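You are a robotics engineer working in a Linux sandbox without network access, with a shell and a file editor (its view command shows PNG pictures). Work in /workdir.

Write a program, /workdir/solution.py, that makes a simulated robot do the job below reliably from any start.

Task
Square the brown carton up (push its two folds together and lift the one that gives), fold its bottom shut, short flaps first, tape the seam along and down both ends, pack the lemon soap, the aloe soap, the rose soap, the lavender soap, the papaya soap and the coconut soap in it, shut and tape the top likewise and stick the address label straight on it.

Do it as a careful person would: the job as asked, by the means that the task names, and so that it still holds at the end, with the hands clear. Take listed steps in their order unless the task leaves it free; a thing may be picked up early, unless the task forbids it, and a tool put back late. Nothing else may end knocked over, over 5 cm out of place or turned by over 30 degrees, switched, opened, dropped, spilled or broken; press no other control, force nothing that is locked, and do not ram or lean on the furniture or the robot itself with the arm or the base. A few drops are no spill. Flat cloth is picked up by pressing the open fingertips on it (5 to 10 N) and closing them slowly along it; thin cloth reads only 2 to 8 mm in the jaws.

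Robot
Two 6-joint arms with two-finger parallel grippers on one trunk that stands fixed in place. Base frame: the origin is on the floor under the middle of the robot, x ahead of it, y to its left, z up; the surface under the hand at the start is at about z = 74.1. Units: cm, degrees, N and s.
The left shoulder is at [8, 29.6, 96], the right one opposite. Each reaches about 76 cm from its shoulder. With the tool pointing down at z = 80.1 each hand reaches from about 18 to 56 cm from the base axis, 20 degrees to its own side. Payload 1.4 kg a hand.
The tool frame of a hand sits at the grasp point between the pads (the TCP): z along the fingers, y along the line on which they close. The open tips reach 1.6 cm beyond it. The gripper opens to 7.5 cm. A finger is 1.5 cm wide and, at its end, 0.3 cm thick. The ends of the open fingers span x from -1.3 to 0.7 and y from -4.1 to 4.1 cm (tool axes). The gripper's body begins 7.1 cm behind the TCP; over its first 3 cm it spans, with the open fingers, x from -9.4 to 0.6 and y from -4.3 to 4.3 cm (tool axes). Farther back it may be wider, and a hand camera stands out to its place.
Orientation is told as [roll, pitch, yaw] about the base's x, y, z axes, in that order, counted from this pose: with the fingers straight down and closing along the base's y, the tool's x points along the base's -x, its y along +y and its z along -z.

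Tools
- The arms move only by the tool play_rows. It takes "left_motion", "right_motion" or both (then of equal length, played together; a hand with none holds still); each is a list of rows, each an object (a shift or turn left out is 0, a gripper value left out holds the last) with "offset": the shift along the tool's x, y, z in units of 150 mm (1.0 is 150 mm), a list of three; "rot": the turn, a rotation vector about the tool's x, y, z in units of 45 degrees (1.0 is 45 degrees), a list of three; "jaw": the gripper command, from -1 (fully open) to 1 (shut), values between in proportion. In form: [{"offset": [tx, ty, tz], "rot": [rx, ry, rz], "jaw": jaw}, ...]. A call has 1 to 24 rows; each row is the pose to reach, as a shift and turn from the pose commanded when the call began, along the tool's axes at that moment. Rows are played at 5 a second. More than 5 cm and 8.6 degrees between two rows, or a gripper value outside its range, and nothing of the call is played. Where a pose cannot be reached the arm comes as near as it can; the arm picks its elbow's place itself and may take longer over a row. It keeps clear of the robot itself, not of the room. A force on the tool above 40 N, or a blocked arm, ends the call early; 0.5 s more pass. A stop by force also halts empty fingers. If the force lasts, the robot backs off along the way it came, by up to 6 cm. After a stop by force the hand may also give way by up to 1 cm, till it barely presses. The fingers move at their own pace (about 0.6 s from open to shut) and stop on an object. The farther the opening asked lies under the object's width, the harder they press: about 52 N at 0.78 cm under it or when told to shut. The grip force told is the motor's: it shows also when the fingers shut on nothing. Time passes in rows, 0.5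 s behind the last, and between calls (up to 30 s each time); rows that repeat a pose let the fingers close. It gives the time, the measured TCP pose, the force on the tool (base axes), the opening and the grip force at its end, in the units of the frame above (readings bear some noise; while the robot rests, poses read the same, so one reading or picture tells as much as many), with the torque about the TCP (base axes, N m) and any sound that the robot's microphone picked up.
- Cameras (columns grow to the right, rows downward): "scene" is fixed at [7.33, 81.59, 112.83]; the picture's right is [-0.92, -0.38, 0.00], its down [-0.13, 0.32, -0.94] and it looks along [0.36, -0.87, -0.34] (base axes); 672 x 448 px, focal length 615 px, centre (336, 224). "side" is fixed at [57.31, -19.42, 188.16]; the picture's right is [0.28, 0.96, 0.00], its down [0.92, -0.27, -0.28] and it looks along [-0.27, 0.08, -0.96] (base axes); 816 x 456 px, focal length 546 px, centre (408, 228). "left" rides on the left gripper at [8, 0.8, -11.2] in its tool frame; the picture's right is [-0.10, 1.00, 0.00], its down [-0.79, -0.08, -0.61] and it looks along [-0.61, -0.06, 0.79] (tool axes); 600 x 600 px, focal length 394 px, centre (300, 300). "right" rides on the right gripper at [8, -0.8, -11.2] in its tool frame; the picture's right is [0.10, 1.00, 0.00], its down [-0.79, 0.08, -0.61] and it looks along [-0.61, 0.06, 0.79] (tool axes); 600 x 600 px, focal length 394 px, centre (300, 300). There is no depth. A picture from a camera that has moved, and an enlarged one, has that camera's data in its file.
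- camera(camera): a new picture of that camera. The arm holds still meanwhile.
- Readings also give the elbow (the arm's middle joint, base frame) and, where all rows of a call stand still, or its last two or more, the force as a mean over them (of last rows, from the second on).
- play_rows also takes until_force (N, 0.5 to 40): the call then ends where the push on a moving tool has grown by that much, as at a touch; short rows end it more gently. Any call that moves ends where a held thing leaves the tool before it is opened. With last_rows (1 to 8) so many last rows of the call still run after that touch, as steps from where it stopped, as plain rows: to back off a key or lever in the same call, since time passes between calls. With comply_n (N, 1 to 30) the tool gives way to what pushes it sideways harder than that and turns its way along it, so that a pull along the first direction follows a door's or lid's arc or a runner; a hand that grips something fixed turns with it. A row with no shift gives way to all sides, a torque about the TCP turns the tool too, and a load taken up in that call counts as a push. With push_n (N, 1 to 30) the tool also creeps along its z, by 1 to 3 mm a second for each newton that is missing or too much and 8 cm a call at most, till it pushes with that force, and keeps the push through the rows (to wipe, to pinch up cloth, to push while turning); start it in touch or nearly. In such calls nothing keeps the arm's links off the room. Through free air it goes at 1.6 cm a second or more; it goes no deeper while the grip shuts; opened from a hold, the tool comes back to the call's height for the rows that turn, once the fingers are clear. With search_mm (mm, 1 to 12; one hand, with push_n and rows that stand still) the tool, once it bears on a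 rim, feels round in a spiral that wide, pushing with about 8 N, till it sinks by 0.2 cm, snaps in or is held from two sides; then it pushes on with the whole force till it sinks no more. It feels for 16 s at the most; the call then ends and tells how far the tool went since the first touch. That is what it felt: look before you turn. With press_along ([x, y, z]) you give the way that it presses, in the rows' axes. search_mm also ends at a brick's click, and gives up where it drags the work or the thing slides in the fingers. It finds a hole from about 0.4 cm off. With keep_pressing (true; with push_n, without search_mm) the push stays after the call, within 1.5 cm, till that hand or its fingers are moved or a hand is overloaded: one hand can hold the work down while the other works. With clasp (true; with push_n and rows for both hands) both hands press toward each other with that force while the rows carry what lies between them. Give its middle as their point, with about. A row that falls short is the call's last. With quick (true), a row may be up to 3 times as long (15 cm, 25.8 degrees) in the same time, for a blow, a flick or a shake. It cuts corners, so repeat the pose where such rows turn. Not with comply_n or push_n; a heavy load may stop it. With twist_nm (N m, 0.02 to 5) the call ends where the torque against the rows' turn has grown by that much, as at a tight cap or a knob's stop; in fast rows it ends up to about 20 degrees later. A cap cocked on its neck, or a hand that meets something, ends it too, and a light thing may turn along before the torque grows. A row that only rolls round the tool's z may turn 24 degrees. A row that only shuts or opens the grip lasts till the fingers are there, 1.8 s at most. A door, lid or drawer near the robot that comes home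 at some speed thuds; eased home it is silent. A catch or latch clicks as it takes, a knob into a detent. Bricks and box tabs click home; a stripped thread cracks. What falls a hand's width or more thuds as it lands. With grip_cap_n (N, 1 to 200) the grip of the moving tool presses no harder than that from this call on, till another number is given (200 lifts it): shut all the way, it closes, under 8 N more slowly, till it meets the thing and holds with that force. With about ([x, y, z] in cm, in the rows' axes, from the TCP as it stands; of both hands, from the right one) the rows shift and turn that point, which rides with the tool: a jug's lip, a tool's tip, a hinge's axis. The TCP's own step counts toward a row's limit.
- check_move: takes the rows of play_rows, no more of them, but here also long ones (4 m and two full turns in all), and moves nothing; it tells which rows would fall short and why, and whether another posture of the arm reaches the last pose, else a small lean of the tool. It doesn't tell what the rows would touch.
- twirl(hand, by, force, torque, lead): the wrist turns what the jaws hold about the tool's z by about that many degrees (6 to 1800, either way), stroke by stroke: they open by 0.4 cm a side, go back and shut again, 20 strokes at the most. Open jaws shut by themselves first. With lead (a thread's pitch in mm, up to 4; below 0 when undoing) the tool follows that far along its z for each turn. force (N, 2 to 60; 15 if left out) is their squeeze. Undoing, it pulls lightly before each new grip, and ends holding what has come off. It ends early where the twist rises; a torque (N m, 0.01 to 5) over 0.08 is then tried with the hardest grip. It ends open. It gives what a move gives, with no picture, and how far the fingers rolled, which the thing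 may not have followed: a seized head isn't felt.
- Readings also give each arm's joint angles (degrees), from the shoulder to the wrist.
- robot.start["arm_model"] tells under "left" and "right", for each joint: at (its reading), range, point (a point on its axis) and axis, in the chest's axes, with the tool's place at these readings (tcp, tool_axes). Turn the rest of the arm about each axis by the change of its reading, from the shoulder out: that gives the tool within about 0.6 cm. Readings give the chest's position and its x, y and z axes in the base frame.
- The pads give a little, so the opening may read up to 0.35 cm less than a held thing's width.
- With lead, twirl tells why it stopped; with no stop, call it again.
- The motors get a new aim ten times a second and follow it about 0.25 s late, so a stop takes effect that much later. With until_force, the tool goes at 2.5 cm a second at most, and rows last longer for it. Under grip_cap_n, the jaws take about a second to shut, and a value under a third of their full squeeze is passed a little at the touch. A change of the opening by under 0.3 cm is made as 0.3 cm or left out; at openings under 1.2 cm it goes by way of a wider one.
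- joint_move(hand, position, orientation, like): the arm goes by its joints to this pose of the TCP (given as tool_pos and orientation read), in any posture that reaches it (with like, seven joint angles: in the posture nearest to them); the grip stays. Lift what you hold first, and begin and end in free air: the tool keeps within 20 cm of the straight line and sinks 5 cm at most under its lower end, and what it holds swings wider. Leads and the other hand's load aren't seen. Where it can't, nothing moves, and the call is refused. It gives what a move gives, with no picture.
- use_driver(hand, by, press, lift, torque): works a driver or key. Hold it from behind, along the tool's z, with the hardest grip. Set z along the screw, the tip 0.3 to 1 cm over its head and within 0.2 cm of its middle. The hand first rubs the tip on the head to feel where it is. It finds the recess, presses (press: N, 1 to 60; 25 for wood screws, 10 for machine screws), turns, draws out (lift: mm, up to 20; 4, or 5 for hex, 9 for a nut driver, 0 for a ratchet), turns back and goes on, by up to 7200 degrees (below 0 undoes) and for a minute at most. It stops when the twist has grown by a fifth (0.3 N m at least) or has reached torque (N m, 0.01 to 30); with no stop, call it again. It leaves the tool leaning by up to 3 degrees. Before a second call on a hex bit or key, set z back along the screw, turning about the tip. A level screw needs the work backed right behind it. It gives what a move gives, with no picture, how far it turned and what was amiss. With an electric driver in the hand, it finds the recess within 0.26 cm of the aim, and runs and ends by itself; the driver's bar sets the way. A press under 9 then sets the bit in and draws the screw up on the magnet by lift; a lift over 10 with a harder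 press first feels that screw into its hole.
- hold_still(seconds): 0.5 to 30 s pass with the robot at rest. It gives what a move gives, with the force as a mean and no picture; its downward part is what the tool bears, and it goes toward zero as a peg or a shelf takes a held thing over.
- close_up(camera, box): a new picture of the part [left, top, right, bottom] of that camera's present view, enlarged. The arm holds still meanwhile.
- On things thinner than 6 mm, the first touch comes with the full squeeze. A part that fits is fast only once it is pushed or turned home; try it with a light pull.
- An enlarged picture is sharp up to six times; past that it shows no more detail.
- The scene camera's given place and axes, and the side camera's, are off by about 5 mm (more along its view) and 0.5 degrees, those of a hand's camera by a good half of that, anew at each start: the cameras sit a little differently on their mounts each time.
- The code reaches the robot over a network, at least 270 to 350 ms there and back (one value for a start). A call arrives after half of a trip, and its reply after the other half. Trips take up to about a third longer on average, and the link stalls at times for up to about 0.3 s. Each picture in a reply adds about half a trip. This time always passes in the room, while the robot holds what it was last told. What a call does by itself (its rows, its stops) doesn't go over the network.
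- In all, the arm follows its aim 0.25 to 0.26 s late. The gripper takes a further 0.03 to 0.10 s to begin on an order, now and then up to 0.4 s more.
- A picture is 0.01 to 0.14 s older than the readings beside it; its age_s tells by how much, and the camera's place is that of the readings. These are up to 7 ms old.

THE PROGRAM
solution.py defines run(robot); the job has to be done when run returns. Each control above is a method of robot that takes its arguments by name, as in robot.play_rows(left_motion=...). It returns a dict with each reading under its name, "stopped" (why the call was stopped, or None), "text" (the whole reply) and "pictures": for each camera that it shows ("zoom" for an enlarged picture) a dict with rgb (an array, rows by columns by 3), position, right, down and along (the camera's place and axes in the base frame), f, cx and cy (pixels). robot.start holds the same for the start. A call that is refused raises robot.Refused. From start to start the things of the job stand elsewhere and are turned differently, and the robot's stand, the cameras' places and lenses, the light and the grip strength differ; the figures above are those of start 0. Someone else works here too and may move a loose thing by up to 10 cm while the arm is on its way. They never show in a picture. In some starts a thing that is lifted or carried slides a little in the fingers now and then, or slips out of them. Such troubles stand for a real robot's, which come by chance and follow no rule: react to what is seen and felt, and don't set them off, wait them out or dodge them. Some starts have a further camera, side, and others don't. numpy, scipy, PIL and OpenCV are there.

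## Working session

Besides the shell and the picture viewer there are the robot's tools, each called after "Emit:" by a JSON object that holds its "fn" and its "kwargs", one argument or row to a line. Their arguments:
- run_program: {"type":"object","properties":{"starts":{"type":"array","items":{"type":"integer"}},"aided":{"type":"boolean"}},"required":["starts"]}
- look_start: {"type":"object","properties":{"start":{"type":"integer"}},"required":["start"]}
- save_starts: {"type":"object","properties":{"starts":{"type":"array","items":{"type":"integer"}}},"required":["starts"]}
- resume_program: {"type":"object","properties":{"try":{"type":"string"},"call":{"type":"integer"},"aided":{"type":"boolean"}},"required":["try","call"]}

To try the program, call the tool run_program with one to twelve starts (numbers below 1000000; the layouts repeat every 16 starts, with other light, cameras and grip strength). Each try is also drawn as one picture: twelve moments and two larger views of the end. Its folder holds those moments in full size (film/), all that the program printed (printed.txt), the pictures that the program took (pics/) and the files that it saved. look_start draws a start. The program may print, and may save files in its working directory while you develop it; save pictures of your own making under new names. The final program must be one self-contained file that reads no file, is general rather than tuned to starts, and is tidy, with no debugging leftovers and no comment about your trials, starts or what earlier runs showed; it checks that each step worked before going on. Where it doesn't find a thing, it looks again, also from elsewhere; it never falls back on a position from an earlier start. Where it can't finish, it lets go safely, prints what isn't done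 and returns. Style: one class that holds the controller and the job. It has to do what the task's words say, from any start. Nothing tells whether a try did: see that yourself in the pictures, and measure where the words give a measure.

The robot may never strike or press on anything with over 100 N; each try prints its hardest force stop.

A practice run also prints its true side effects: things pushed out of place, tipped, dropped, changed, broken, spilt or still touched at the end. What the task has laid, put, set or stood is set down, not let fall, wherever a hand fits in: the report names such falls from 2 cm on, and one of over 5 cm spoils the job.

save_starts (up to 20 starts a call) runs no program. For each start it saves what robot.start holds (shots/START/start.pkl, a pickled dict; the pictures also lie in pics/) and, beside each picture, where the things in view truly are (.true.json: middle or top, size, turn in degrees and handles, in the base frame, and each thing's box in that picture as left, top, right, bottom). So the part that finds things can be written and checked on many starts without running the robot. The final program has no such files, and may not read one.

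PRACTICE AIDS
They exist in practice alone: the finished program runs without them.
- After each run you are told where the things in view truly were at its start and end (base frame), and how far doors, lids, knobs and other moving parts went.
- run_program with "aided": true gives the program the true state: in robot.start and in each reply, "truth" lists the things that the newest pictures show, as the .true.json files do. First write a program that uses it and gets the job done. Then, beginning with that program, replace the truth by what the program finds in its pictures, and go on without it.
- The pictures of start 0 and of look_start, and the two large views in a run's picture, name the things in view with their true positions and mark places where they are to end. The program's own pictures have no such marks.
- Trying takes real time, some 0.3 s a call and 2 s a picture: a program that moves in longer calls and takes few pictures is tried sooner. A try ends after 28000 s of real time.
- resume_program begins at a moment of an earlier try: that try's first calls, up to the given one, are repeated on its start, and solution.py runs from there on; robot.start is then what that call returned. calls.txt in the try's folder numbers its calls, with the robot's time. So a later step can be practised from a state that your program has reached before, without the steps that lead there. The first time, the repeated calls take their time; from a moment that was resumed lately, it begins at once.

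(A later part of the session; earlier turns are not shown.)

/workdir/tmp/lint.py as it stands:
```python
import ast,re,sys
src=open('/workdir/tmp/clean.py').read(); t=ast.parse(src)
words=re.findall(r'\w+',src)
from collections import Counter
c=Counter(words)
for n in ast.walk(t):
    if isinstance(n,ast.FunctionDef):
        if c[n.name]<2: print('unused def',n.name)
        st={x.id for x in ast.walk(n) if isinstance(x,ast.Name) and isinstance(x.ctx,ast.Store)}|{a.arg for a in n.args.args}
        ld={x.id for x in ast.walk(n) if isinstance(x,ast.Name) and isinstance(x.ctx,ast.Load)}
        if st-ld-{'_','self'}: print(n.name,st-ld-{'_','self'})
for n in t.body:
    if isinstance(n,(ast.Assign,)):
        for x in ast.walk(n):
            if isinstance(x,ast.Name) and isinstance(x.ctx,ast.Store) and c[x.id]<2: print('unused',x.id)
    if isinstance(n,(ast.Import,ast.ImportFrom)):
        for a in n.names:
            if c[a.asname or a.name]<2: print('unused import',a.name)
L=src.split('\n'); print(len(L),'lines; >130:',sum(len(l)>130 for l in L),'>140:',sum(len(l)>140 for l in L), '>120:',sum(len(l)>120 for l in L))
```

```bash
cd /workdir && cat src/e_control.py
```

```text
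class Packer:
    """The controller and the job."""

    def __init__(self, robot):
        self.robot, self.troubles = robot, (RuntimeError, ValueError, robot.Refused)
        self.fixed = {name: picture for name, picture in robot.start["pictures"].items() if name not in SIDE}
        self.errors = {camera: np.zeros(18) for camera in (*SIDE, *self.fixed)}
        self.reading, self.at, self.width = {}, {}, {}
        self.read(robot.start)
        self.command, self.aim, self.astray = dict(self.reading), dict(self.at), set(SIDE)
        self.mount = {hand: inverse(self.reading[hand]) @ told_frame(robot.start["pictures"][hand]) for hand in SIDE}
        self.opening = {hand: WIDE_OPEN for hand in SIDE}
        self.load = {hand: NO_LOAD for hand in SIDE}
        self.heard, self.table = "", 74.5
        self.carton, self.doubts, self.shear, self.flaps = None, [], 2.0, np.zeros((2, 4))
        self.found, self.furniture, self.strays = {}, {}, set()
        self.station = self.packing_spot = self.gun_home = self.gun_ready = self.label_aside = None
        self.taped, self.packed, self.labelled = [], [], False
        self.tries, self.upset = Counter(), False

    # Talking to the robot. Readings and commands are as the motors have them; "at" and "aim" are the true poses.

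    def call(self, name, **arguments):
        reply = getattr(self.robot, name)(**arguments)
        self.read(reply)
        self.heard += " ".join(re.findall("heard:.*", reply["text"]))
        return reply

    def read(self, reply):
        for hand in SIDE:
            if hand + "_tool_pos" in reply:
                axes = Rotation.from_euler("xyz", reply[hand + "_orientation"], degrees=True).as_matrix()
                self.reading[hand] = pose(reply[hand + "_tool_pos"], axes) @ DOWNWARD
                self.at[hand] = true_tool(hand, self.reading[hand], self.errors[hand])
                self.width[hand] = reply[hand + "_gripper_width"]

    def play(self, paths):
        """Plays one pose a row for each hand. Goes on where a row falls just a little short."""
        commands = {}
        for hand, path in paths.items():
            if arm_joints(hand, np.array(path))[1].min() < -10:
                raise RuntimeError(f"the {hand} arm can't reach that far")
            bearing = pressing(hand, np.array(path), self.load[hand].weight * Z, self.load[hand].centre)
            commands[hand] = np.r_[[self.command[hand]], told_tool(hand, bearing, self.errors[hand])]
        commands, lacking = in_rows(commands, 4.8, 8.3), 0.0
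        while any(map(len, commands.values())):
            motions = {}
            for hand, rows in commands.items():
                steps = inverse(self.command[hand]) @ rows[:24]
                jaw = 1 - 2 * self.opening[hand] / WIDE_OPEN
                motions[hand + "_motion"] = [{"offset": offset.tolist(), "rot": rot.tolist(), "jaw": float(jaw)}
                                             for offset, rot in zip(place(steps) / 15, rotvec(steps) / 45)]
            reply, played = self.call("play_rows", **motions), 24
            for row, distance, angle in re.findall(r"row (\d+):[^)]*?short by ([\d.]+) cm and ([\d.]+)", reply["text"]):
                played, lacking = int(row), lacking + float(distance) + float(angle) / 4
                self.astray.update(paths)
            for hand, rows in commands.items():
                self.command[hand], commands[hand] = self.reading[hand] if reply["stopped"] else rows[:played][-1], rows[played:]
            if reply["stopped"] or lacking > 2:
                self.astray.update(paths)
                raise RuntimeError(reply["stopped"] or "a pose is out of reach")
        self.aim.update({hand: path[-1] for hand, path in paths.items()})
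        if any(self.lost(hand) for hand in paths):
            raise RuntimeError("a thing has slipped out of the fingers")

    def move(self, ways, step=2.5, bend=6.0, rest=0):
        """Goes in straight lines through the poses given for each hand, by so many cm and degrees a row."""
        paths = in_rows({hand: np.r_[[self.aim[hand]], np.reshape(way, (-1, 4, 4))] for hand, way in ways.items()}, step, bend)
        self.play({hand: [*path] + [path[-1]] * rest for hand, path in paths.items()})

    def settle(self, goals, within=0.25, most=3.0, tries=3):
        """Makes up for the arms' softness: aims beyond the goals, by so many cm at most, till the hands are there."""
        for _ in range(tries):
            aims = {}
            for hand, goal in goals.items():
                distance, angle = apart(goal, self.at[hand])
                if distance > within or angle > 6 * within:
                    wanted, got, aimed = arm_joints(hand, np.array([goal, self.at[hand], self.aim[hand]]))[0]
                    beyond = arm_chain(hand, aimed + wanted - got)[0]
                    aims[hand] = blend(goal, beyond, min(1.0, most / max(apart(goal, beyond)[0], 0.01)))
            if aims:
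                self.move(aims, step=1.0)

    def lag(self, goals):
        return max(apart(goal, self.at[hand])[0] for hand, goal in goals.items())

    def steer(self, ways, aims=None, step=1.5, within=0.35, most=2.0):
        """Goes exactly through poses, settling at each. Aims, if given, allow for the forces that are expected there."""
        aims, slack = aims or ways, dict.fromkeys(ways, pose())
        for index in range(min(map(len, ways.values()))):
            self.move({hand: slack[hand] @ way[index] for hand, way in aims.items()}, step=step)
            self.settle({hand: way[index] for hand, way in ways.items()}, within, most, 2)
            if self.lag({hand: way[index] for hand, way in ways.items()}) > within + most / 2:
                raise RuntimeError("something holds the hand up")
            slack = {hand: blend(way[index], self.aim[hand], 0.7) @ inverse(way[index]) for hand, way in aims.items()}

    def anchor(self, hand):
        """Rows count from the commanded pose. This sets it anew, in free air, once it is in doubt."""
        if hand in self.astray or self.lag({hand: self.aim[hand]}) > 2:
            tool = self.reading[hand]
            angles = Rotation.from_matrix((tool @ DOWNWARD)[:3, :3]).as_euler("xyz", degrees=True)
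            try:
                self.call("joint_move", hand=hand, position=place(tool).tolist(), orientation=angles.tolist())
            except self.robot.Refused:
                return
            self.command[hand], self.aim[hand] = tool, self.at[hand]
            self.astray.discard(hand)

    def grip(self, hand, opening):
        self.opening[hand] = opening
        self.play({hand: [self.aim[hand]] * 5})
        return self.width[hand]

    def holds(self, hand, width):
        return width - min(0.9, 0.7 * width) < self.width[hand] < width + 0.6

    def lost(self, hand):
        return self.width[hand] < self.load[hand].width - 0.9

    def resisted(self, hand, direction):
        """About how hard the fingertips push that way, as the arm's bending shows."""
        give = apply(pressing(hand, self.at[hand], direction), TIP) - apply(self.at[hand], TIP)
        return (apply(self.aim[hand], TIP) - apply(self.at[hand], TIP)) @ give / (give @ give)

    def wait(self, seconds):
        self.call("hold_still", seconds=seconds)

    # Carrying

    def take_up(self, hand, name, grasp, balls, weight):
        """Notes that a hand now carries a thing, which these balls cover. The grasp is the tool's pose in the thing's frame."""
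        centres = apply(inverse(grasp), balls[:, :3])
        self.load[hand] = SimpleNamespace(name=name, grasp=grasp, width=self.width[hand], balls=np.c_[centres, balls[:, 3]],
                                          weight=weight, centre=np.average(centres, 0, balls[:, 3]**3))

    def lifted(self, hand, tool):
        """Poses over these, and a little nearer where the arm is stretched."""
        out = (place(tool) - vec(6, 30 * SIDE[hand], 0)) * vec(1, 1, 0)
        return pose(7.5 * Z - np.interp(norm(out), (45, 55), (0, 2))[..., None] * unit(out)) @ tool

    def pick_up(self, hand, name, grasp, width, balls, weight):
        sides = apply(self.frame(name) @ grasp, TIP + vec(0, vec(-width, width) / 2, 0))
        leeway = np.clip(block_gaps(sides, self.room(name, "soap board", "tool board")).min() - 0.3, 1, 2)
        self.travel(hand, self.lifted(hand, self.frame(name) @ grasp), np.clip(width + leeway, 5.5, WIDE_OPEN))
        self.strays.add(name)
        self.check_thing(name, hand)
        tool = self.frame(name) @ grasp
        self.steer({hand: shift(z=vec(3, 1.2)) @ tool})
        self.move({hand: shift(z=place(tool)[2] - place(self.at[hand])[2]) @ self.aim[hand]}, step=0.6)
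        if self.lag({hand: tool}) > 1.2:
            raise RuntimeError(f"the fingers don't get down round the {name}")
        self.grip(hand, 0)
        if not self.holds(hand, width):
            raise RuntimeError(f"the fingers missed the {name}")
        self.take_up(hand, name, shift(z=place(self.at[hand])[2] - place(tool)[2]) @ grasp, balls, weight)
        self.strays.remove(name)
        del self.furniture[name]
        self.move({hand: shift(z=2.5) @ tool}, step=1.0)

    def set_down(self, hand, frame):
        """Lowers what a hand carries from close above to its place, lets go and withdraws."""
        load = self.load[hand]
        tool = frame @ load.grasp
        self.move({hand: shift(z=2.5) @ tool}, bend=5)
        self.settle({hand: shift(z=2.5) @ tool}, tries=1)
        self.move({hand: shift(z=-2.7) @ self.aim[hand]}, step=0.7)
        self.load[hand] = NO_LOAD
        self.note(load.name, (*place(frame), heading(frame), *self.found[load.name][4:]))
        self.move({hand: tool}, rest=1)
        self.grip(hand, np.clip(load.width + 2, 5.5, WIDE_OPEN))
        self.move({hand: self.lifted(hand, tool)})
        self.check_thing(load.name, hand, 99)

    def carry_to(self, hand, frame):
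        self.travel(hand, shift(z=4) @ self.lifted(hand, frame @ self.load[hand].grasp))
        self.set_down(hand, frame)

    # Keeping clear

    def room(self, *but):
        """The blocks of all that stands about, besides the carton and the table."""
        return ROBOT_BLOCKS + [part for name, parts in self.furniture.items() if name not in but for part in parts]

    def panels(self, *but):
        return [part for carton in (self.carton, *self.doubts) if carton is not None
                for name, part in carton_blocks(carton, self.shear, self.flaps).items() if name not in but]

    def top(self):
        return block(pose(), (0, 150), (-150, 150), (self.table - 30, self.table))

    def rest(self, hand):
        """Where a hand is out of the way."""
        return fingertip((30, 32 * SIDE[hand], 100), 20, 0, 0)

    def balls(self, hand, tool=None):
        joints = arm_joints(hand, self.at[hand] if tool is None else tool)[0]
        return arm_balls(hand, joints, self.opening[hand], self.load[hand].balls)

    def risk(self, hand, tools, blocks, touched=(), other=None, clear=2.0):
        """How near each of some ways comes to joint stops, to blocks and to the other arm.

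        The fingertips may meet the touched blocks. The other hand stays, unless its way is given.
        """
        margin = arm_joints(hand, tools)[1]
        centres, radii, depths = self.balls(hand, tools)
        gaps = block_gaps(centres, blocks) - radii
        hit = np.clip(0.2 - gaps.min(-1), 0, 0.5)
        lack = np.maximum(clear - gaps, np.minimum(clear, depths / 3 - 1.2) + radii - block_gaps(centres, touched))
        theirs, their_radii, _ = self.balls(OTHER[hand], other)
        squares = ((centres**2).sum(-1)[..., None] + (theirs**2).sum(-1)[..., None, :]
                   - 2 * centres @ np.swapaxes(theirs, -1, -2))
        between = (np.sqrt(np.abs(squares).astype(np.float32)) - their_radii.astype(np.float32)).min(-1)
        lack = np.maximum(np.maximum(lack, clear + 1 + radii - between), 0)
        short = np.maximum(12 - margin, 0)
        return (lack.max(-1)**2 + (lack**2).sum(-1) / 8 + 15 * hit + (short / 5)**2 + 50 * (margin < 2)).sum(-1)

    def travel(self, hand, goal, opening=None):
        """Takes a hand through free air to a pose, round whatever is in the way."""
        blocks = self.room() + self.panels() + [self.top()]
        self.opening[hand] = self.opening[hand] if opening is None else opening
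        self.anchor(hand)
        start, end = arm_joints(hand, np.array([self.aim[hand], goal]))[0]

        def way(detour, count):
            share = np.linspace(0, 1, count)[:, None]
            joints = (mix(start, end, share) + np.sin(np.pi * share) * vec(*detour[:6])
                      + np.sin(2 * np.pi * share) * vec(*detour[6:]))
            low, high = np.minimum(start, end), np.maximum(start, end)
            limits = np.minimum(JOINT_RANGE[:, 0] + [4, 4, 30, 4, 8, 4], low), np.maximum(JOINT_RANGE[:, 1] - 8, high)
            return arm_chain(hand, np.clip(joints, *limits))[0]

        def cost(*detour):
            tools = way(detour, 22)
            length = norm(np.diff(place(tools), axis=-2)).sum(-1)
            return self.risk(hand, tools[:, 1:-1], blocks, clear=3) * (length + 10) / 50 + norm(vec(*detour))[:, 0] / 15

        detour = np.zeros(12)
        if cost(*detour[:, None, None])[0] > 1.5:
            detour = search(cost, [(-size, size) for size in (30, 40, 40, 45, 30, 30, 15, 20, 20, 20, 15, 15)], 80, 9)[0]
        tools = way(detour, 300)
        length, angle = apart(tools[:-1], tools[1:])
        rows = np.cumsum(np.maximum(length / 3.6, angle / 7.2))
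        ends = np.searchsorted(rows, np.linspace(0, rows[-1], int(rows[-1]) + 2)[1:-1])
        self.play({hand: [*tools[ends + 1], goal]})

    def withdraw(self, hand):
        """Takes a hand a little up and back, off whatever it touches."""
        def tool(x, y, z, back):
            return shift(x, y, z) @ self.at[hand] @ shift(z=-back)

        def cost(*values):
            return self.risk(hand, tool(*values), self.room() + self.panels()) + (norm(vec(*values)[:, 0] - (0, 0, 3, 5)) / 2)**2

        self.move({hand: tool(*search(cost, [(-3, 3), (-3, 3), (0, 6), (0, 8)], 60, 4)[0])}, step=1.5)

    def plan_touch(self, hand, points, force, other):
        """A stance of the shut hand, as its pose with the tips at the origin, in which both tips can press down on these points."""
        self.opening[hand] = 0
        points = np.reshape(points, (-1, 3))

        def stance(lean_x, lean_y, yaw):
            return fingertip((0, 0, 0), lean_x, lean_y, outward(hand, points[0]) + yaw)

        def cost(*values):
            lopsided = stance(*values)[:, 0, 2, 1] / sind(20)
            tools = pose(points) @ stance(*values)
            strained = np.maximum(8 - arm_joints(hand, pressing(hand, tools, force))[1].min(-1), 0)
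            return (self.risk(hand, tools, self.room(), self.panels(), other) + (strained / 2)**2
                    + lopsided**2 + ((vec(*values)[:, 0] / vec(35, 35, 120))**2).sum(-1))

        values, _ = search(cost, [(-42, 42), (-42, 42), (-110, 110)], 240)
        self.log('touch', hand, values, round(_, 1))
        return stance(*values)
```

```bash
cd /workdir && python3 final.py tmp/clean.py && python3 tmp/lint.py; wc tmp/clean.py; awk '{l=length($0); if(l>130)a++; if(l>120)b++; if(l>110)c++} END{print a,b,c}' tmp/clean.py; which black autopep8 yapf ruff; cat final.py; cat src/a_geometry.py src/b_arm.py
```

```text
unused def __init__
unused ON_SIDE
2039 lines; >130: 31 >140: 6 >120: 88
  2038  12646 106308 tmp/clean.py
31 88 170
"""final.py [OUT] : dev/sol.py without the dev lines"""
import re, sys
exec(open('/workdir/build.py').read())
lines=[l for l in open('/workdir/dev/sol.py') if not re.match(r"\s*self\.(log|shot|sought|fitted|gun_log|held)\(",l)]
open(sys.argv[1] if len(sys.argv)>1 else '/workdir/solution.py','w').write(''.join(lines))
"""Squares a carton up, tapes its bottom, packs six soaps, tapes its top and labels it.

Units are cm, degrees and N. Poses are 4 x 4 matrices in the base frame. The geometry
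functions also take stacks of values, so that many candidate motions are rated at once.
"""
import re
from collections import Counter
from functools import cached_property
from itertools import combinations
from types import SimpleNamespace

import cv2
import numpy as np
from scipy.spatial.transform import Rotation

X, Y, Z = np.eye(3)
RANDOM = np.random.default_rng(0)


# Geometry

def vec(*values):
    return np.stack(np.broadcast_arrays(*values), -1).astype(float)


def norm(vectors):
    return np.linalg.norm(vectors, axis=-1)


def unit(vectors):
    return vectors / np.maximum(norm(vectors), 1e-12)[..., None]


def sind(angle):
    return np.sin(np.radians(angle))


def cosd(angle):
    return np.cos(np.radians(angle))


def atan2d(y, x):
    return np.degrees(np.arctan2(y, x))


def wrap(angle, period=360.0):
    return (angle + period / 2) % period - period / 2


def mix(a, b, share):
    return a + (b - a) * np.clip(share, 0, 1)


def from_rotvec(degrees):
    degrees = np.asarray(degrees, float)
    return Rotation.from_rotvec(np.radians(degrees).reshape(-1, 3)).as_matrix().reshape(degrees.shape + (3,))


def rotvec(matrix):
    turns = Rotation.from_matrix(matrix[..., :3, :3].reshape(-1, 3, 3)).as_rotvec()
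    return np.degrees(turns).reshape(matrix.shape[:-2] + (3,))


def pose(position=(0, 0, 0), axes=np.eye(3)):
    position = np.asarray(position, float)
    matrix = np.zeros(np.broadcast_shapes(position.shape[:-1], axes.shape[:-2]) + (4, 4))
    matrix[..., :3, :3], matrix[..., :3, 3], matrix[..., 3, 3] = axes[..., :3, :3], position, 1
    return matrix


def shift(x=0, y=0, z=0):
    return pose(vec(x, y, z))


def turn(x=0, y=0, z=0):
    """A turn by this rotation vector."""
    return pose(axes=from_rotvec(vec(x, y, z)))


def level(x, y, z, yaw):
    return shift(x, y, z) @ turn(z=yaw)


def place(matrix):
    return matrix[..., :3, 3]


def heading(matrix, axis=0):
    return atan2d(matrix[..., 1, axis], matrix[..., 0, axis])


def inverse(matrix):
    return np.linalg.inv(matrix)


def apply(matrix, points):
    return (matrix[..., :3, :3] @ np.asarray(points, float)[..., None])[..., 0] + place(matrix)


def blend(a, b, share):
    axes = a[:3, :3] @ from_rotvec(share * rotvec(inverse(a) @ b))
    return pose(place(a) + share * (place(b) - place(a)), axes)


def apart(a, b):
    """Distance and angle between two poses."""
    return norm(place(a) - place(b)), norm(rotvec(inverse(a) @ b))


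def in_rows(ways, step, bend):
    """Divides equally long lists of poses alike, into rows of at most so many cm and degrees. Drops the first pose."""
    counts = np.max([np.divide(apart(way[:-1], way[1:]), [[step], [bend]]) for way in ways.values()], (0, 1)).astype(int) + 1
    return {name: np.array([blend(way[leg], way[leg + 1], (row + 1) / count) for leg, count in enumerate(counts) for row in range(count)])
            for name, way in ways.items()}


def block(frame, xs, ys, zs):
    """A cuboid between these bounds of a frame, as its middle's pose and its half sizes."""
    bounds = np.array([xs, ys, zs], float)
    return frame @ pose(bounds.mean(1)), np.ptp(bounds, axis=1) / 2


def block_gaps(points, blocks):
    """Signed distance of each point of some point sets from the nearest block."""
    points = np.swapaxes(points, -1, -2).astype(np.float32)
    gaps = np.full(points.shape[:-2] + points.shape[-1:], 99, np.float32)
    for middle, half in blocks:
        back = inverse(middle).astype(np.float32)
        over = np.abs(back[..., :3, :3] @ points + back[..., :3, 3:]) - half[:, None].astype(np.float32)
        gaps = np.minimum(gaps, np.sqrt((np.maximum(over, 0) ** 2).sum(-2)) + np.minimum(over.max(-2), 0))
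    return gaps


def search(cost, bounds, count=160, rounds=7):
    """Cross-entropy search. The cost takes one column of values for each pair of bounds."""
    low, high = np.array(bounds, float).T
    trials = RANDOM.uniform(low, high, (2 * count, len(low)))
    trials[0] = (low + high) / 2
    for _ in range(rounds):
        costs = cost(*trials.T[:, :, None])
        elite = trials[np.argsort(costs)[:count // 10]]
        spread = elite.std(0) + (high - low) / 100
        trials = np.clip(RANDOM.normal(elite[RANDOM.integers(4, size=count)], 0.7 * spread), low, high)
        trials[:4] = elite[:4]
    return elite[0], costs.min()
# The arms

SIDE = {"left": 1.0, "right": -1.0}
OTHER = {"left": "right", "right": "left"}
DOWNWARD = turn(y=180)
JOINT_RANGE = np.array([[-148, 173], [-88, 118], [2, 175], [-88, 88], [2, 178], [-118, 118]], float)
JOINT_STIFFNESS = vec(80, 80, 80, 10, 10, 10)
UPPER_ARM, FOREARM, FOREARM_BEND, WRIST_LINK = 26.4, 25.22, 13.76, 7.4
KNUCKLE = vec(-4.4, 0, -16.63)
TIP = vec(-0.3, 0, 1.6)
WIDE_OPEN = 7.5
NO_LOAD = SimpleNamespace(name=None, width=0, balls=np.zeros((0, 4)), weight=0, centre=TIP)
FINGER_BALLS = np.array([
    [0.1, 0.2, 1.1, 0.5], [-1, 0.2, 1.1, 0.5], [0, 0.4, -0.5, 0.6], [-2.2, 0.4, -0.5, 0.6],
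    [-0.2, 0.7, -2.1, 0.8], [-3.3, 0.7, -2.1, 0.8], [-0.4, 0.9, -3.8, 1], [-2.8, 0.9, -3.8, 1],
    [-5.1, 0.9, -3.8, 1], [-0.7, 1.2, -5.8, 1.3], [-4.2, 1.2, -5.8, 1.3], [-7.8, 1.2, -5.8, 1.3]])
PALM_BALLS = np.array(
    [[x, y, -8.8, 2.1] for x in (-1.1, -4.4, -7.7) for y in (-2.6, 2.6)]
    + [[-1.1, 0, -8.8, 2], [-7.7, 0, -10, 2.3], [-4.4, 0, -12.5, 3.2], [-4.4, 0, -16.6, 3.4]]
    + [[x, 0, -12.8, 0.9] for x in (1, 2.7, 4.4, 6.1)] + [[8.9, 0, -12.3, 2]])
LINK_RADII = (4.2, 4.5, 4.2, 4.2, 5.7, 6.6, 6.9, 7.2, 7.5, 3.8)
SURVEY_POSTURES = np.array([
    [25, 15, 85, 65, 45, 100], [60, -30, 100, 70, 85, 90], [25, -5, 120, 65, 110, 100], [45, -35, 125, 40, 105, 20],
    [20, -35, 120, 70, 90, 0], [-15, 15, 120, 70, 40, -10], [-45, -5, 115, 75, 60, -95], [40, 20, 105, 65, 130, -75],
    [70, -35, 110, 70, 130, -90], [65, -15, 85, 70, 120, -95], [10, -5, 105, 75, 135, -95], [-15, 5, 95, 65, 120, -90],
    [-5, -25, 110, 70, 125, -90]], float)


def arm_joints(hand, tool):
    """Joint angles for a tool pose, and the degrees left to the nearest stop."""
    side = SIDE[hand]
    x, y, z = np.moveaxis(apply(tool, KNUCKLE) - vec(6, 30 * side, 96), -1, 0)
    local = turn(z=-atan2d(y, x)) @ tool @ DOWNWARD
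    pitch = atan2d(local[..., 0, 2], local[..., 2, 2])
    roll = -np.degrees(np.arcsin(np.clip(local[..., 1, 2], -1, 1)))
    spin = atan2d(local[..., 1, 0], local[..., 1, 1])
    out, up = np.hypot(x, y) - 2 + WRIST_LINK * sind(pitch), z + WRIST_LINK * cosd(pitch)
    stretch = (out**2 + up**2 - UPPER_ARM**2 - FOREARM**2) / (2 * UPPER_ARM * FOREARM)
    bend = np.degrees(np.arccos(np.clip(stretch, -1, 0.98)))
    q2 = atan2d(out, up) - atan2d(FOREARM * sind(bend), UPPER_ARM + FOREARM * cosd(bend))
    q3 = bend + FOREARM_BEND
    joints = vec(-side * atan2d(y, x), q2, q3, wrap(pitch + 180 - q2 - q3), 90 + side * roll, side * spin)
    return joints, np.minimum(joint_margin(joints), (0.925 - stretch) * 90)


def outward(hand, point):
    return atan2d(point[1] - 30 * SIDE[hand], point[0] - 6)


def joint_margin(joints):
    return np.minimum(joints - JOINT_RANGE[:, 0], JOINT_RANGE[:, 1] - joints).min(-1)


def arm_chain(hand, joints):
    """The tool pose, and points along the upper arm, the forearm and the wrist."""
    side = SIDE[hand]
    q1, q2, q3, q4, q5, q6 = np.moveaxis(joints, -1, 0)

    def along(angle):
        return vec(sind(angle) * cosd(q1), -side * sind(angle) * sind(q1), cosd(angle))

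    shoulder = vec(6, 30 * side, 96) + 2 * along(90)
    wrist = shoulder + UPPER_ARM * along(q2) + FOREARM * along(q2 + q3 - FOREARM_BEND)
    knuckle = wrist + WRIST_LINK * along(q2 + q3 + q4)
    axes = turn(z=-side * q1) @ turn(y=q2 + q3 + q4 - 180) @ turn(x=side * (q5 - 90)) @ turn(z=side * q6)
    links = [shoulder + length * along(q2) for length in (16.5, 21)]
    links += [wrist - length * along(q2 + q3 - FOREARM_BEND / 2) for length in (0, 4, 8, 12, 16, 20, 24)]
    links.append(knuckle + 6 * along(q2 + q3 + q4 - 90))
    return pose(knuckle, axes @ DOWNWARD) @ pose(-KNUCKLE), np.stack(links, -2)


def arm_balls(hand, joints, opening, load):
    """Centres and radii of balls that cover an arm, with their distances from the fingertips."""
    tool, links = arm_chain(hand, joints)
    finger = FINGER_BALLS + vec(0, opening / 2, 0, 0)
    balls = np.r_[finger, finger * vec(1, -1, 1, 1), PALM_BALLS, load]
    centres = balls[:, :3] @ np.swapaxes(tool[..., :3, :3], -1, -2) + place(tool)[..., None, :]
    return (np.concatenate([centres, links], -2), np.r_[balls[:, 3], LINK_RADII],
            np.r_[np.abs(balls[:, 2] - TIP[2]), [20] * len(LINK_RADII)])


def pressing(hand, tool, force, point=TIP):
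    """The command under which the soft arm, held at this pose, exerts a force at a point of the tool."""
    joints = arm_joints(hand, tool)[0]
    here = apply(arm_chain(hand, joints)[0], point)
    nudged = apply(arm_chain(hand, joints[..., None, :] + 0.01 * np.eye(6))[0], point)
    levers = (nudged - here[..., None, :]) / 100 / np.radians(0.01)
    torques = (levers * np.asarray(force, float)[..., None, :]).sum(-1)
    return arm_chain(hand, joints + np.degrees(torques / JOINT_STIFFNESS))[0]


def fingertip(point, lean_x, lean_y, yaw):
    """The tool pose with the fingertips at a point, pointing down and leaning toward +x and +y."""
    return pose(point, turn(lean_y, -lean_x) @ turn(z=yaw) @ DOWNWARD) @ pose(-TIP)


# The errors of a camera are 18 numbers: shift and turn of its mount, then, if it rides on an arm,
# the offsets of the six joints, and shift and turn of the arm's foot.

ERROR_SIZES = np.r_[0.15, 0.15, 0.5, 0.2, 0.2, 0.2, 0.3, 0.3, 0.3, 2.5, 2.5, 2.5, 0.8, 0.5, 0.4, 0.3, 0.8, 0.3]
JOINT_PLAY = vec(0.16, 0.07, 0.07, 0.1, 0.1, 0.1)
JOINT_SAG = vec(0, 0.25, 0.25, 1.1, 1.9, 0) / 30


def nudge(values):
    return pose(values[..., :3], from_rotvec(values[..., 3:6]))


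def arm_errors(hand, joints, errors):
    """By how much the joints truly stand off their readings, and how the whole arm is displaced."""
    heights = apply(arm_chain(hand, joints[..., None, :] + 0.01 * np.eye(7, 6))[0], (-3, 0, -10))[..., 2]
    levers = (heights[..., :6] - heights[..., 6:]) / np.radians(0.01)
    foot = shift(6, 30 * SIDE[hand], 96)
    return errors[..., 6:12] - JOINT_SAG * levers, foot @ nudge(errors[..., 12:]) @ inverse(foot)


def true_tool(hand, tool, errors):
    """Where a tool truly is that the robot reads at this pose."""
    joints = arm_joints(hand, tool)[0]
    offsets, displaced = arm_errors(hand, joints, errors)
    return displaced @ arm_chain(hand, joints + offsets)[0]


def told_tool(hand, tool, errors):
    """What to command, short of the joints' stops, so that a tool truly gets to this pose."""
    offsets, displaced = arm_errors(hand, arm_joints(hand, tool)[0], errors)
    joints = arm_joints(hand, inverse(displaced) @ tool)[0] - offsets
    return arm_chain(hand, np.clip(joints, JOINT_RANGE[:, 0] + 1, JOINT_RANGE[:, 1] - 1))[0]which: no black in (/usr/local/sbin:/usr/local/bin:/usr/sbin:/usr/bin:/sbin:/bin)
which: no autopep8 in (/usr/local/sbin:/usr/local/bin:/usr/sbin:/usr/bin:/sbin:/bin)
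which: no yapf in (/usr/local/sbin:/usr/local/bin:/usr/sbin:/usr/bin:/sbin:/bin)
which: no ruff in (/usr/local/sbin:/usr/local/bin:/usr/sbin:/usr/bin:/sbin:/bin)
```

```bash
cd /workdir && cat src/c_things.py src/d_sight.py
```

```text
# The things. The carton's frame lies in its middle: x along the long walls, z toward the top.

LENGTH, WIDTH, HALF_HEIGHT, FLAP, BOARD = 22.0, 16.0, 5.1, 8.0, 0.36
FRONT, LEFT, BACK, RIGHT = range(4)
LONG, SHORT = (BACK, FRONT), (RIGHT, LEFT)
BOTTOM, TOP = range(2)
ROBOT_BLOCKS = [block(pose(), (-10, 17.5), (-44, 44), (0, 87)), block(pose(), (-2.5, 0.5), (-2, 2), (85, 200)),
                *(block(shift(6, y), (-5, 6), (-5.5, 5.5), (85, 102.5)) for y in (-30, 30))]


def wall_frame(wall, shear=90):
    """A frame in the middle of a wall's inner face: x along it, y into the carton."""
    x, y, yaw = ((WIDTH / 2 * cosd(shear), -WIDTH / 2 * sind(shear), 0), (LENGTH / 2, 0, 180 - shear))[wall % 2]
    return turn(z=180 * (wall // 2)) @ shift(x, y) @ turn(z=yaw)


def flap_frame(wall, end, angle, shear=90):
    """A frame on a flap's crease: x along it, y toward the flap's inner side, z to its free edge."""
    crease = HALF_HEIGHT - BOARD * (wall % 2)
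    return wall_frame(wall, shear) @ turn(y=180 * (end == BOTTOM)) @ shift(z=crease) @ turn(x=-angle)


def half_span(wall):
    return (LENGTH, WIDTH)[wall % 2] / 2


def pinch(along, lean, flip):
    """A tool pose on a flap's free edge, in the flap's frame."""
    return shift(along, -BOARD / 2, FLAP - 2) @ turn(y=180 + lean) @ turn(z=180 * (flip > 0))


def lying(ground, shear):
    """The carton's pose when its front wall lies on a frame's origin, with the top flaps toward that frame's x."""
    return ground @ pose((0, 0, BOARD), np.c_[Y, Z, X]) @ inverse(wall_frame(FRONT, shear))


def carton_blocks(carton, shear, flaps):
    """The walls by their number, and the flaps by end and wall."""
    blocks = {}
    for wall in range(4):
        half = half_span(wall)
        blocks[wall] = block(carton @ wall_frame(wall, shear), (-half, half), (-BOARD, 0), (-HALF_HEIGHT, HALF_HEIGHT))
        for end in (BOTTOM, TOP):
            frame = carton @ flap_frame(wall, end, flaps[end][wall], shear)
            blocks[end, wall] = block(frame, (BOARD - half, half - BOARD), (-BOARD, 0), (0, FLAP))
    return blocks


# The gun's frame lies in its handle: x toward the roller, z up as it lies on its side.

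ROLL, ROLLER, ROLLER_RADIUS, HANDLE_WIDTH, GUN_WEIGHT = vec(12.5, 2.5, 0), vec(23.3, -3.25, 0), 1.25, 2.2, 4.3
GUN_BALLS = np.array([[*ROLL + 3 * vec(cosd(angle), sind(angle), 0), 3] for angle in range(0, 360, 60)]
                     + [[-4.5, 0, 0, 1.8], [5, 0, 0, 1.8], [19, -1.5, 0, 2.5], [22.8, -2.6, -1.5, 1.4], [22.8, -2.6, 1.5, 1.4]])


def gun_grasp(lean, flip=-1):
    return shift(2.2, 0, -0.3) @ turn(y=180 - lean) @ turn(z=180 * (flip > 0))


TAPING_GRASP = gun_grasp(6, 1)

# The roller's track: its place along the seam and above it, the handle's slope, and its force along and up.

END = LENGTH / 2 + BOARD + ROLLER_RADIUS
ONSET = [(-END - 2, -5, 110, 0, 0), (-END, -5, 110, 2, 0), (-END, -5, 110, 7, 0), (-END, -2.5, 110, 7, 1)]
OVER_THE_EDGE = [(-END + 0.4, -1, 102, 3, 2), (-END + 0.5, 1, 96, 1, 2), (-END + 2.3, 1.3, 90, 1, 0.5)]
ONTO_THE_SEAM = [(-END + 3, 1.25, 84, 0.5, -6), (-END + 5.2, 1.25, 74, 0.5, -6), (-END + 8, 1.25, 65, 0.5, -6)]
ALONG_THE_SEAM = [(0, 1.25, 55, 1, -6), (5, 1.25, 47, 1.5, -6), (END - 2.5, 1.25, 42, 1, -6), (END - 1.2, 1.25, 40, 1, -3)]
PAST_THE_EDGE = [(END + 0.6, 0.3, 40, 0.5, -0.5), (END + 0.5, -1.5, 40, 0, -1)]
DOWN_THE_END = [(END, -1.8, 40, -7, -1), (END, -4.1, 40, -7, -2)]
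CUTS = [(END + 0.7, -3.5, 60, -force, 0) for force in (7, 10, 13, 16, 20)]
LIFT_OFF = [(END + 3, -4, 62, 0, 0), (END + 3, 7, 70, 0, 0)]


def gun_shape(gun):
    """The handle, the core of the roll and the roller."""
    return [block(gun, (-6, 6.8), (-1.1, 1.1), (-1.6, 1.6)), block(gun @ pose(ROLL), (-3.8, 3.8), (-3.8, 3.8), (-2.4, 2.4)),
            block(gun @ pose(ROLLER), (-1, 1), (-1, 1), (-2.6, 2.6))]


def roller_shape(gun):
    """The outline of the tape round the roller, seen from the side that it rolls on."""
    return [block(gun @ pose(ROLLER) @ turn(x=90), (-1.05, 1.55), (-2.4, 2.4), (-0.1, 0))]


def gun_blocks(gun):
    return [block(gun, (-6, 7), (-1.1, 1.1), (-3, 1.6)), block(gun, (7, 24.5), (-4.5, 8), (-3, 3))]


# The frames of the other things lie in their upper faces, that of the leaflet at its foot.

SOAPS = ("lemon", "aloe", "rose", "lavender", "papaya", "coconut")
FLAT, ON_SIDE, ON_END = range(3)
SOAP_HALVES = np.array([(0.772, 0.5, 0.31), (0.772, 0.31, 0.5), (0.31, 0.5, 0.772)])  # in widths, by stance
SOAP_BALLS, SOAP_WEIGHT = np.array([[-1.8, 0, -1.5, 2.8], [1.8, 0, -1.5, 2.8]]), 1.0
LABEL_HALF = vec(5.7, 3.8, 0.05)
HANGING_LABEL = np.array([[-1, 0, -1.7, 4], [2.5, 0, -3.7, 4.5]])


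def label_grip(along, up, pitch, aside):
    """The tool's pose, in the label's frame, as it holds the label's near end, and moved on from there."""
    return shift(along + 1.5 - LABEL_HALF[0], 0, up) @ turn(y=90 + pitch) @ turn(z=90) @ turn(y=-aside) @ pose(-TIP)


def soap_shape(top, width, stance):
    half = vec(width) * SOAP_HALVES[np.rint(stance).astype(int)]
    return [(top @ shift(z=-half[..., 2]), half)]


def board_shape(top, length, width):
    return [(top @ shift(z=-0.6), vec(length, width, 1.2) / 2)]


def label_shape(label):
    return [(label @ shift(z=-LABEL_HALF[2]), LABEL_HALF)]


def leaflet_shape(foot):
    return [block(foot @ turn(y=-60), (0, 30.1), (-21, 21), (-0.2, 0))]


def table_shape(edge):
    return [block(edge, (0, 60), (-48, 48), (-2, 0))]


def feeder_blocks(label):
    return [block(label, (-3.5, 8.6), (-5.9, 5.9), (-8.6, 0)), *label_shape(label)]


BULK = {"gun": gun_blocks, "label": feeder_blocks, "table edge": lambda edge: []}
# Pictures. A view has the camera's name, rgb, colour cast, frame (x right, y down), f, centre and the map "free".

def told_frame(picture):
    axes = np.c_[picture["right"], picture["down"], picture["along"]]
    return pose(picture["position"], Rotation.from_matrix(axes).as_matrix())


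def project(view, points):
    local = (np.asarray(points) - place(view.frame)) @ view.frame[:3, :3]
    depth = local[..., 2:]
    return np.where(depth > 1, local[..., :2] / np.maximum(depth, 1) * view.f + view.centre, -1e4)


def rays(view, pixels):
    """Directions in the camera's axes."""
    return unit(vec(*np.moveaxis(pixels - view.centre, -1, 0), view.f))


def pick(image, pixels, *layers):
    """The image's values at these pixels; beyond it, those of its rim."""
    columns, rows = np.moveaxis(np.rint(pixels).astype(int), -1, 0)
    return image[(np.clip(rows, 0, image.shape[0] - 1), np.clip(columns, 0, image.shape[1] - 1), *layers)]


def first_hit(eye, points, blocks):
    """The share of the way from the eye to each point at which a block is met."""
    points = np.swapaxes(points - eye, -1, -2).astype(np.float32)
    nearest = np.full(points.shape[:-2] + points.shape[-1:], 999, np.float32)
    for middle, half in blocks:
        back = np.swapaxes(middle[..., :3, :3], -1, -2).astype(np.float32)
        pace = 1 / (back @ points + np.float32(1e-9))
        level = back @ (place(middle) - eye).astype(np.float32)[..., None] * pace
        margin = np.abs((half - 0.04).astype(np.float32)[..., None] * pace)
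        enter, leave = (level - margin).max(-2), (level + margin).min(-2)
        nearest = np.where((enter < leave) & (enter > 0), np.minimum(enter, nearest), nearest)
    return nearest


def free_range(view, blocks, balls=np.zeros((0, 4)), hulls=()):
    """How far each pixel sees before it meets a block or a ball; zero in the hulls of some sets of points."""
    height, width = view.rgb.shape[:2]
    eye = place(view.frame)
    sights = rays(view, vec(*np.meshgrid(np.arange(2, width, 4), np.arange(2, height, 4)))) @ view.frame[:3, :3].T
    passing = sights @ (balls[:, :3] - eye).T
    met = (passing > 0) & (norm(balls[:, :3] - eye)**2 - passing**2 < balls[:, 3]**2)
    free = np.minimum(np.where(met, passing, 999).min(-1, initial=999), first_hit(eye, eye + sights, blocks))
    free = cv2.resize(free.astype(np.float32), (width, height), interpolation=cv2.INTER_NEAREST)
    for points in hulls:
        cv2.fillConvexPoly(free, cv2.convexHull(project(view, points).astype(np.int32)), 0)
    free[[0, -1]] = free[:, [0, -1]] = 0
    return cv2.erode(free, np.ones((11, 11)))


def hidden_by(view, blocks):
    free = np.minimum(view.free, free_range(view, blocks) + 2)
    return SimpleNamespace(**{**vars(view), "free": free, "maps": {"edges": edge_map(view)}})


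def gripper_hulls(opening):
    finger = np.array([(x, opening / 2 + y, z) for back, thick, z in ((-1.3, 0.4, 1.7), (-9.4, 3.1, -7))
                       for x in (back, 0.7) for y in (0, thick)])
    return finger, finger * vec(1, -1, 1), vec(*np.meshgrid((-10, 0.8), (-9, 9), (-6.1, -11))).reshape(8, 3)


def match_features(views):
    """Spots that show in two views: the views' numbers and the rays to them."""
    sift, features, matches = cv2.SIFT_create(1500, contrastThreshold=0.01), [], []
    for index, view in enumerate(views):
        grey = cv2.cvtColor(view.rgb, cv2.COLOR_RGB2GRAY)
        grey = cv2.convertScaleAbs(grey, alpha=240 / max(np.percentile(grey, 99), 60))
        spots, looks = sift.detectAndCompute(grey, (view.free > 200).astype(np.uint8))
        if len(spots) > 20:
            features.append((index, rays(view, np.array([spot.pt for spot in spots])), unit(np.sqrt(looks))))
    for (i, rays_i, looks_i), (j, rays_j, looks_j) in combinations(features, 2):
        unlike = 1 - looks_i @ looks_j.T
        best, second = np.partition(unlike, 1, axis=1)[:, :2].T
        partner = unlike.argmin(1)
        good = (best < 0.62 * second) & (unlike.argmin(0)[partner] == np.arange(len(partner)))
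        if good.sum() >= 8 and apart(views[i].told, views[j].told)[0] > 1:
            matches += [(i, j, a, b) for a, b in zip(rays_i[good], rays_j[partner[good]])]
    return [np.array(column) for column in zip(*matches)]


def true_frame(view, errors):
    frame = view.told @ nudge(errors)
    return true_tool(view.camera, view.tool, errors) @ inverse(view.tool) @ frame if view.camera in SIDE else frame


def adjust(views):
    """Finds the cameras' errors under which the rays to matching spots meet, and sets the views' frames.

    Gives the errors by camera, the places of the spots, and how many of them bear out each camera.
    """
    first, second, first_rays, second_rays = match_features(views)
    cameras = sorted({view.camera for view in views})
    sizes = np.r_[np.concatenate([ERROR_SIZES * (1 if camera in SIDE else 1.5) for camera in cameras]),
                  np.tile(JOINT_PLAY, len(views))]
    spread = np.zeros((len(views), 18, len(sizes)))
    for index, view in enumerate(views):
        spread[index] = np.eye(18, len(sizes), 18 * cameras.index(view.camera))
        spread[index, 6:12] += np.eye(6, len(sizes), 18 * len(cameras) + 6 * index)

    def sights(frames, others):
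        return (apply(frames[first], first_rays) - place(frames[first]), place(frames[first]),
                apply(others[second], second_rays) - place(others[second]), place(others[second]))

    def misses(frames, others):
        a, start, b, other_start = sights(frames, others)
        line = unit(other_start - start)
        return 400 * (np.cross(a, b) * line).sum(-1) / (np.hypot(norm(np.cross(a, line)), norm(np.cross(b, line))) + 1e-9)

    values, rows = np.zeros(len(sizes)), np.arange(len(first))
    for pixels in (30, 20, 12, 8, 5, 3, 2, 1.5, 1, 1, 0.8, 0.8, 0.8):
        *nudged, frames = np.stack([true_frame(view, errors + 1e-3 * np.eye(19, 18))
                                    for view, errors in zip(views, spread @ values)], 1)
        miss, slopes = misses(frames, frames), np.zeros((len(first), len(views), 18))
        for index, moved in enumerate(nudged):
            slopes[rows, first, index] = (misses(moved, frames) - miss) / 1e-3
            slopes[rows, second, index] = (misses(frames, moved) - miss) / 1e-3
        slopes = slopes.reshape(len(first), -1) @ spread.reshape(-1, len(sizes))
        weighted = slopes.T / (pixels + miss**2 / pixels)**2
        values -= np.linalg.solve(weighted @ slopes + np.diag(sizes**-2), weighted @ miss + values / sizes**2)
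    for view, frame in zip(views, frames):
        view.frame = frame
    a, start, b, other_start = sights(frames, frames)
    across = np.cross(a, b)
    depth = (np.cross(other_start - start, b) * across).sum(-1) / (norm(across)**2 + 1e-12)
    good = (np.abs(miss) < 0.8) & (depth > 10) & (depth < 250 * norm(across))
    names = np.array([view.camera for view in views])
    support = {camera: (names[np.r_[first[good], second[good]]] == camera).sum() for camera in cameras}
    return dict(zip(cameras, values[:18 * len(cameras)].reshape(-1, 18))), (start + depth[:, None] * a)[good], support


# Finding things. A shape is a list of blocks. Its marks are points in a block's own measure, -1 to 1 each way:
# (block, point, axis, weight) on an edge that runs along that axis, or (block, point, colour, weight) on a face.

COLOURS = {  # hue, saturation and brightness, each from and to
    "lemon": (40, 72, 30, 110, 55, 110), "aloe": (80, 150, 18, 110, 35, 110), "rose": (-48, 6, 12, 50, 55, 110),
    "lavender": (238, 297, 11, 110, 42, 110), "papaya": (18, 42, 42, 110, 58, 110), "coconut": (-99, 399, -9, 19, 60, 110),
    "paper": (-99, 399, -9, 21, 58, 110), "red": (-16, 14, 42, 110, 30, 110), "tape": (19, 40, 53, 110, 20, 110),
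    "dark": (-99, 399, -9, 30, -9, 46), "card": (18, 48, 20, 110, 12, 110)}


def colour_map(view, colour):
    """From 0 to 1, how well each pixel has this colour."""
    if colour not in view.maps:
        hue, saturation, value = cv2.split(cv2.cvtColor(
            (cv2.GaussianBlur(view.rgb, (0, 0), 1) / view.cast / 255).astype(np.float32), cv2.COLOR_RGB2HSV))
        channels = (hue + 60) % 360 - 60, 100 * saturation, 100 * np.minimum(value, 1)
        view.maps[colour] = np.prod([np.clip(0.5 + np.minimum(channel - low, high - channel) / 8, 0, 1) for channel, (low, high)
                                     in zip(channels, np.reshape(COLOURS[colour], (3, 2)))], 0).astype(np.float16)
    return view.maps[colour]


def edge_map(view):
    """For each of twelve directions, the distance in half pixels to the nearest straight edge that runs so."""
    if "edges" not in view.maps:
        light, *tints = cv2.split(cv2.cvtColor(view.rgb.astype(np.float32) / 255, cv2.COLOR_RGB2Lab))
        channels = [light * 2.55] + [128 + 3 * (cv2.GaussianBlur(tint, (0, 0), 1) - 10) for tint in tints]
        detector = cv2.createLineSegmentDetector(scale=0.7, quant=0.8)
        found = [detector.detect(np.clip(channel, 0, 255).astype(np.uint8))[0] for channel in channels]
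        lines = np.concatenate([np.zeros((0, 2, 2))] + [part.reshape(-1, 2, 2) for part in found if part is not None])
        runs = lines[:, 1] - lines[:, 0]
        layers = []
        for direction in range(0, 180, 15):
            chosen = (np.abs(wrap(atan2d(runs[:, 1], runs[:, 0]) - direction, 180)) < 13) & (norm(runs) > 14)
            drawing = cv2.polylines(np.ones(light.shape, np.uint8), list(np.rint(lines[chosen]).astype(np.int32)), False, 0)
            layers.append(np.minimum(2 * np.minimum(cv2.distanceTransform(drawing, cv2.DIST_L2, 3), 200), 255).astype(np.uint8))
        view.maps["edges"] = np.stack(layers, -1)
    return view.maps["edges"]


def best_views(views, centre, reach, count=7):
    """The views of hand cameras that together show a level square best, and those of the fixed cameras."""
    points = centre + vec(*np.meshgrid(*[np.linspace(-reach, reach, 7)] * 2), 0).reshape(-1, 3)
    cover = np.array([(pick(view.free, project(view, points)) > norm(points - place(view.frame)))
                      * unit(place(view.frame) - points)[:, 2] * (view.camera in SIDE) for view in views])
    chosen, need = [view for view in views if view.camera not in SIDE], np.ones(len(points))
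    for _ in range(min(count, len(views) - len(chosen))):
        index = np.argmax(cover @ need)
        chosen.append(views[index])
        need, cover[index] = need * (1 - 0.6 * cover[index]), -1
    return chosen


def line_marks(index, start, end, count, weight=1.0, colour=None):
    """Marks spread along a line: an edge, or a stripe of a colour."""
    kind = colour or int(np.argmax(np.abs(np.subtract(end, start))))
    return [(index, mix(vec(*start), vec(*end), (step + 0.5) / count), kind, weight) for step in range(count)]


def agreement(views, blocks, marks, blur):
    """For a stack of shapes and each mark: in how many views it can be seen, and in how many it is borne out."""
    index, spots, kinds, _ = map(list, zip(*marks))
    frames = np.stack(np.broadcast_arrays(*[middle @ pose(axes=half[..., None] * np.eye(3)) for middle, half in blocks]), -3)
    points = apply(frames[..., index, :, :], np.array(spots))
    edges = [number for number, kind in enumerate(kinds) if kind not in COLOURS]
    runs = unit(np.swapaxes(frames, -1, -2)[..., :3][..., [index[n] for n in edges], [kinds[n] for n in edges], :])
    seen, borne = 0.0, 0.0
    for view in views:
        eye, pixels = place(view.frame), project(view, points)
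        distance = norm(points - eye)
        shown = (pick(view.free, pixels) > distance).astype(float)
        if not shown.any():
            continue
        shown *= first_hit(eye, points, blocks) > 1
        proof = np.zeros(shown.shape)
        for colour in COLOURS.keys() & set(kinds):
            chosen = [kind == colour for kind in kinds]
            proof[..., chosen] = pick(colour_map(view, colour), pixels[..., chosen, :])
        if edges:
            size = distance[..., edges] / view.f
            run = project(view, points[..., edges, :] + 0.1 * runs) - pixels[..., edges, :]
            layer = np.rint(atan2d(run[..., 1], run[..., 0]) / 15).astype(int) % 12
            proof[..., edges] = 1 / (1 + (pick(edge_map(view), pixels[..., edges, :], layer) / 2 / (blur / size + 0.5))**2)
            shown[..., edges] *= np.minimum(10 * norm(run) * size, 1)
        seen, borne = seen + shown, borne + shown * proof
    return seen + np.zeros(points.shape[:-1]), borne + np.zeros(points.shape[:-1])


def fit(views, shape, marks, guess, spans):
    """The values, within spans of a guess, for which a shape agrees best with the views, and the share of it borne out.

    The first four values are x, y, z and yaw.
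    """
    guess = np.array(guess, float)
    low, high, tries = guess - spans, guess + spans, int(np.clip(spans[0] * spans[1] * spans[3] / 3, 600, 20000))
    weights = np.array([mark[3] for mark in marks])

    def scores(trials, blur):
        parts = np.array_split(trials.reshape(-1, len(low)), 1 + trials.size // len(low) * len(marks) // 60000)
        seen, borne = np.concatenate([np.array(agreement(views, shape(*part.T), marks, blur)) @ weights for part in parts], 1)
        merit = (borne - 0.3 * seen) / (seen + weights.sum())
        return merit.reshape(trials.shape[:-1]) - (((trials - guess) / (high - low + 1e-9))**2).sum(-1) / 200

    trials = mix(guess, RANDOM.uniform(low, high, (tries, len(low))), np.linspace(0, 3, tries)[:, None])
    best = trials[np.argsort(-scores(trials, 1.2))]
    for blur, keep in zip(np.geomspace(1.2, 0.15, 26), np.geomspace(16, 1, 26).astype(int)):
        parents = best[:keep, None]
        size = (len(parents), 160 // keep, len(low))
        steps = RANDOM.normal(size=size) * (high - low) * blur / 12 * RANDOM.lognormal(0, 1, size[:2])[..., None]
        trials = parents + steps * (RANDOM.random(size) < 0.5)
        trials = np.clip(np.where(RANDOM.random(size) < 0.3 / len(low), RANDOM.uniform(low, high, size), trials), low, high)
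        trials[:, 0] = parents[:, 0]
        rated = scores(trials, blur)
        best = trials[np.arange(len(trials)), rated.argmax(1)][np.argsort(-rated.max(1))]
    seen, borne = agreement(views, shape(*best[0]), marks, 0.3)
    return best[0], borne @ weights / max(seen @ weights, 0.3 * weights.sum())


def carton_marks(flaps):
    """The free edges of long flaps don't show once they are shut."""
    marks = []
    for index, name in enumerate(carton_blocks(pose(), 90, np.zeros((2, 4)))):
        for side in (-1, 1):
            marks += line_marks(index, (-1, side, 0), (1, side, 0), 2, 0.5, "card")
            if name in range(4):
                marks += line_marks(index, (side, -1, -1), (side, -1, 1), 3, 0.7)
                marks += line_marks(index, (-1, -1, side), (1, -1, side), 4, 0.7)
            else:
                marks += line_marks(index, (-1, side, 1), (1, side, 1), 4 * (name[1] in SHORT or flaps[name] < 85), 0.8)
                marks += [(index, vec(side, face, up), 2, 0.6) for face, up in ((1, -0.7), (-1, -0.2), (1, 0.3), (-1, 0.8))]
    return marks


def rim_marks(index, along, across, weight=1.0):
    """The four edges of a block's upper face."""
    return [mark for side in (-1, 1) for mark in line_marks(index, (-1, side, 1), (1, side, 1), along, weight)
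            + line_marks(index, (side, -1, 1), (side, 1, 1), across, weight)]


def soap_marks(name):
    marks = rim_marks(0, 4, 3)
    for side in (-1, 1):
        marks += line_marks(0, (0.48 * side, -1, 1), (0.48 * side, 1, 1), 3, 0.2 if name == "coconut" else 1)
        marks += line_marks(0, (0.75 * side, -1, 1), (0.75 * side, 1, 1), 3, 3, name)
        marks += line_marks(0, (0.39 * side, -1, 1), (0.39 * side, 1, 1), 3, 0.7, "paper")
    return marks


def standing_soap_marks(name):
    marks = rim_marks(0, 3, 4) + [(0, vec(x, y, 1), name, 3) for x in (-0.6, 0.6) for y in (-0.7, 0, 0.7)]
    for x, y in ((-1, -0.5), (-1, 0.5), (1, -0.5), (1, 0.5), (0, -1), (0, 1)):
        marks += [(0, vec(x, y, z), name if abs(z) > 0.5 else "paper", 0.7) for z in (-0.75, -0.3, 0.3, 0.75)]
    return marks


def paper_marks():
    return rim_marks(0, 6, 5) + [mark for side in (-0.93, 0.93) for mark in line_marks(0, (-1, side, 1), (1, side, 1), 5, 1, "paper")]


def gun_marks():
    marks = rim_marks(0, 5, 1, 0.6) + line_marks(2, (0, -0.5, 1), (0, 0.5, 1), 2, 1, "dark")
    for side in (-0.6, 0.6):
        marks += line_marks(0, (-1, side, 1), (1, side, 1), 6, 1, "red")
    for radius, colour in ((0.4, "red"), (0.83, "red"), (1.08, "tape"), (1.33, "tape")):
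        marks += [(1, vec(radius * cosd(angle), radius * sind(angle), 1), colour, 0.6) for angle in range(0, 360, 45)]
    return marks


def roller_marks():
    return rim_marks(0, 3, 4) + [(0, vec(x, y, 1), "tape", 1) for x in (-0.75, 0, 0.75) for y in (-0.85, -0.3, 0.3, 0.85)]


MODELS = {"label": (label_shape, paper_marks()), "leaflet": (leaflet_shape, paper_marks()), "gun": (gun_shape, gun_marks()),
          "soap board": (board_shape, rim_marks(0, 8, 8)), "tool board": (board_shape, rim_marks(0, 8, 8)),
          "table edge": (table_shape, line_marks(0, (-1, -1, 1), (-1, 1, 1), 30)),
          **{name: (soap_shape, soap_marks(name)) for name in SOAPS}}
```

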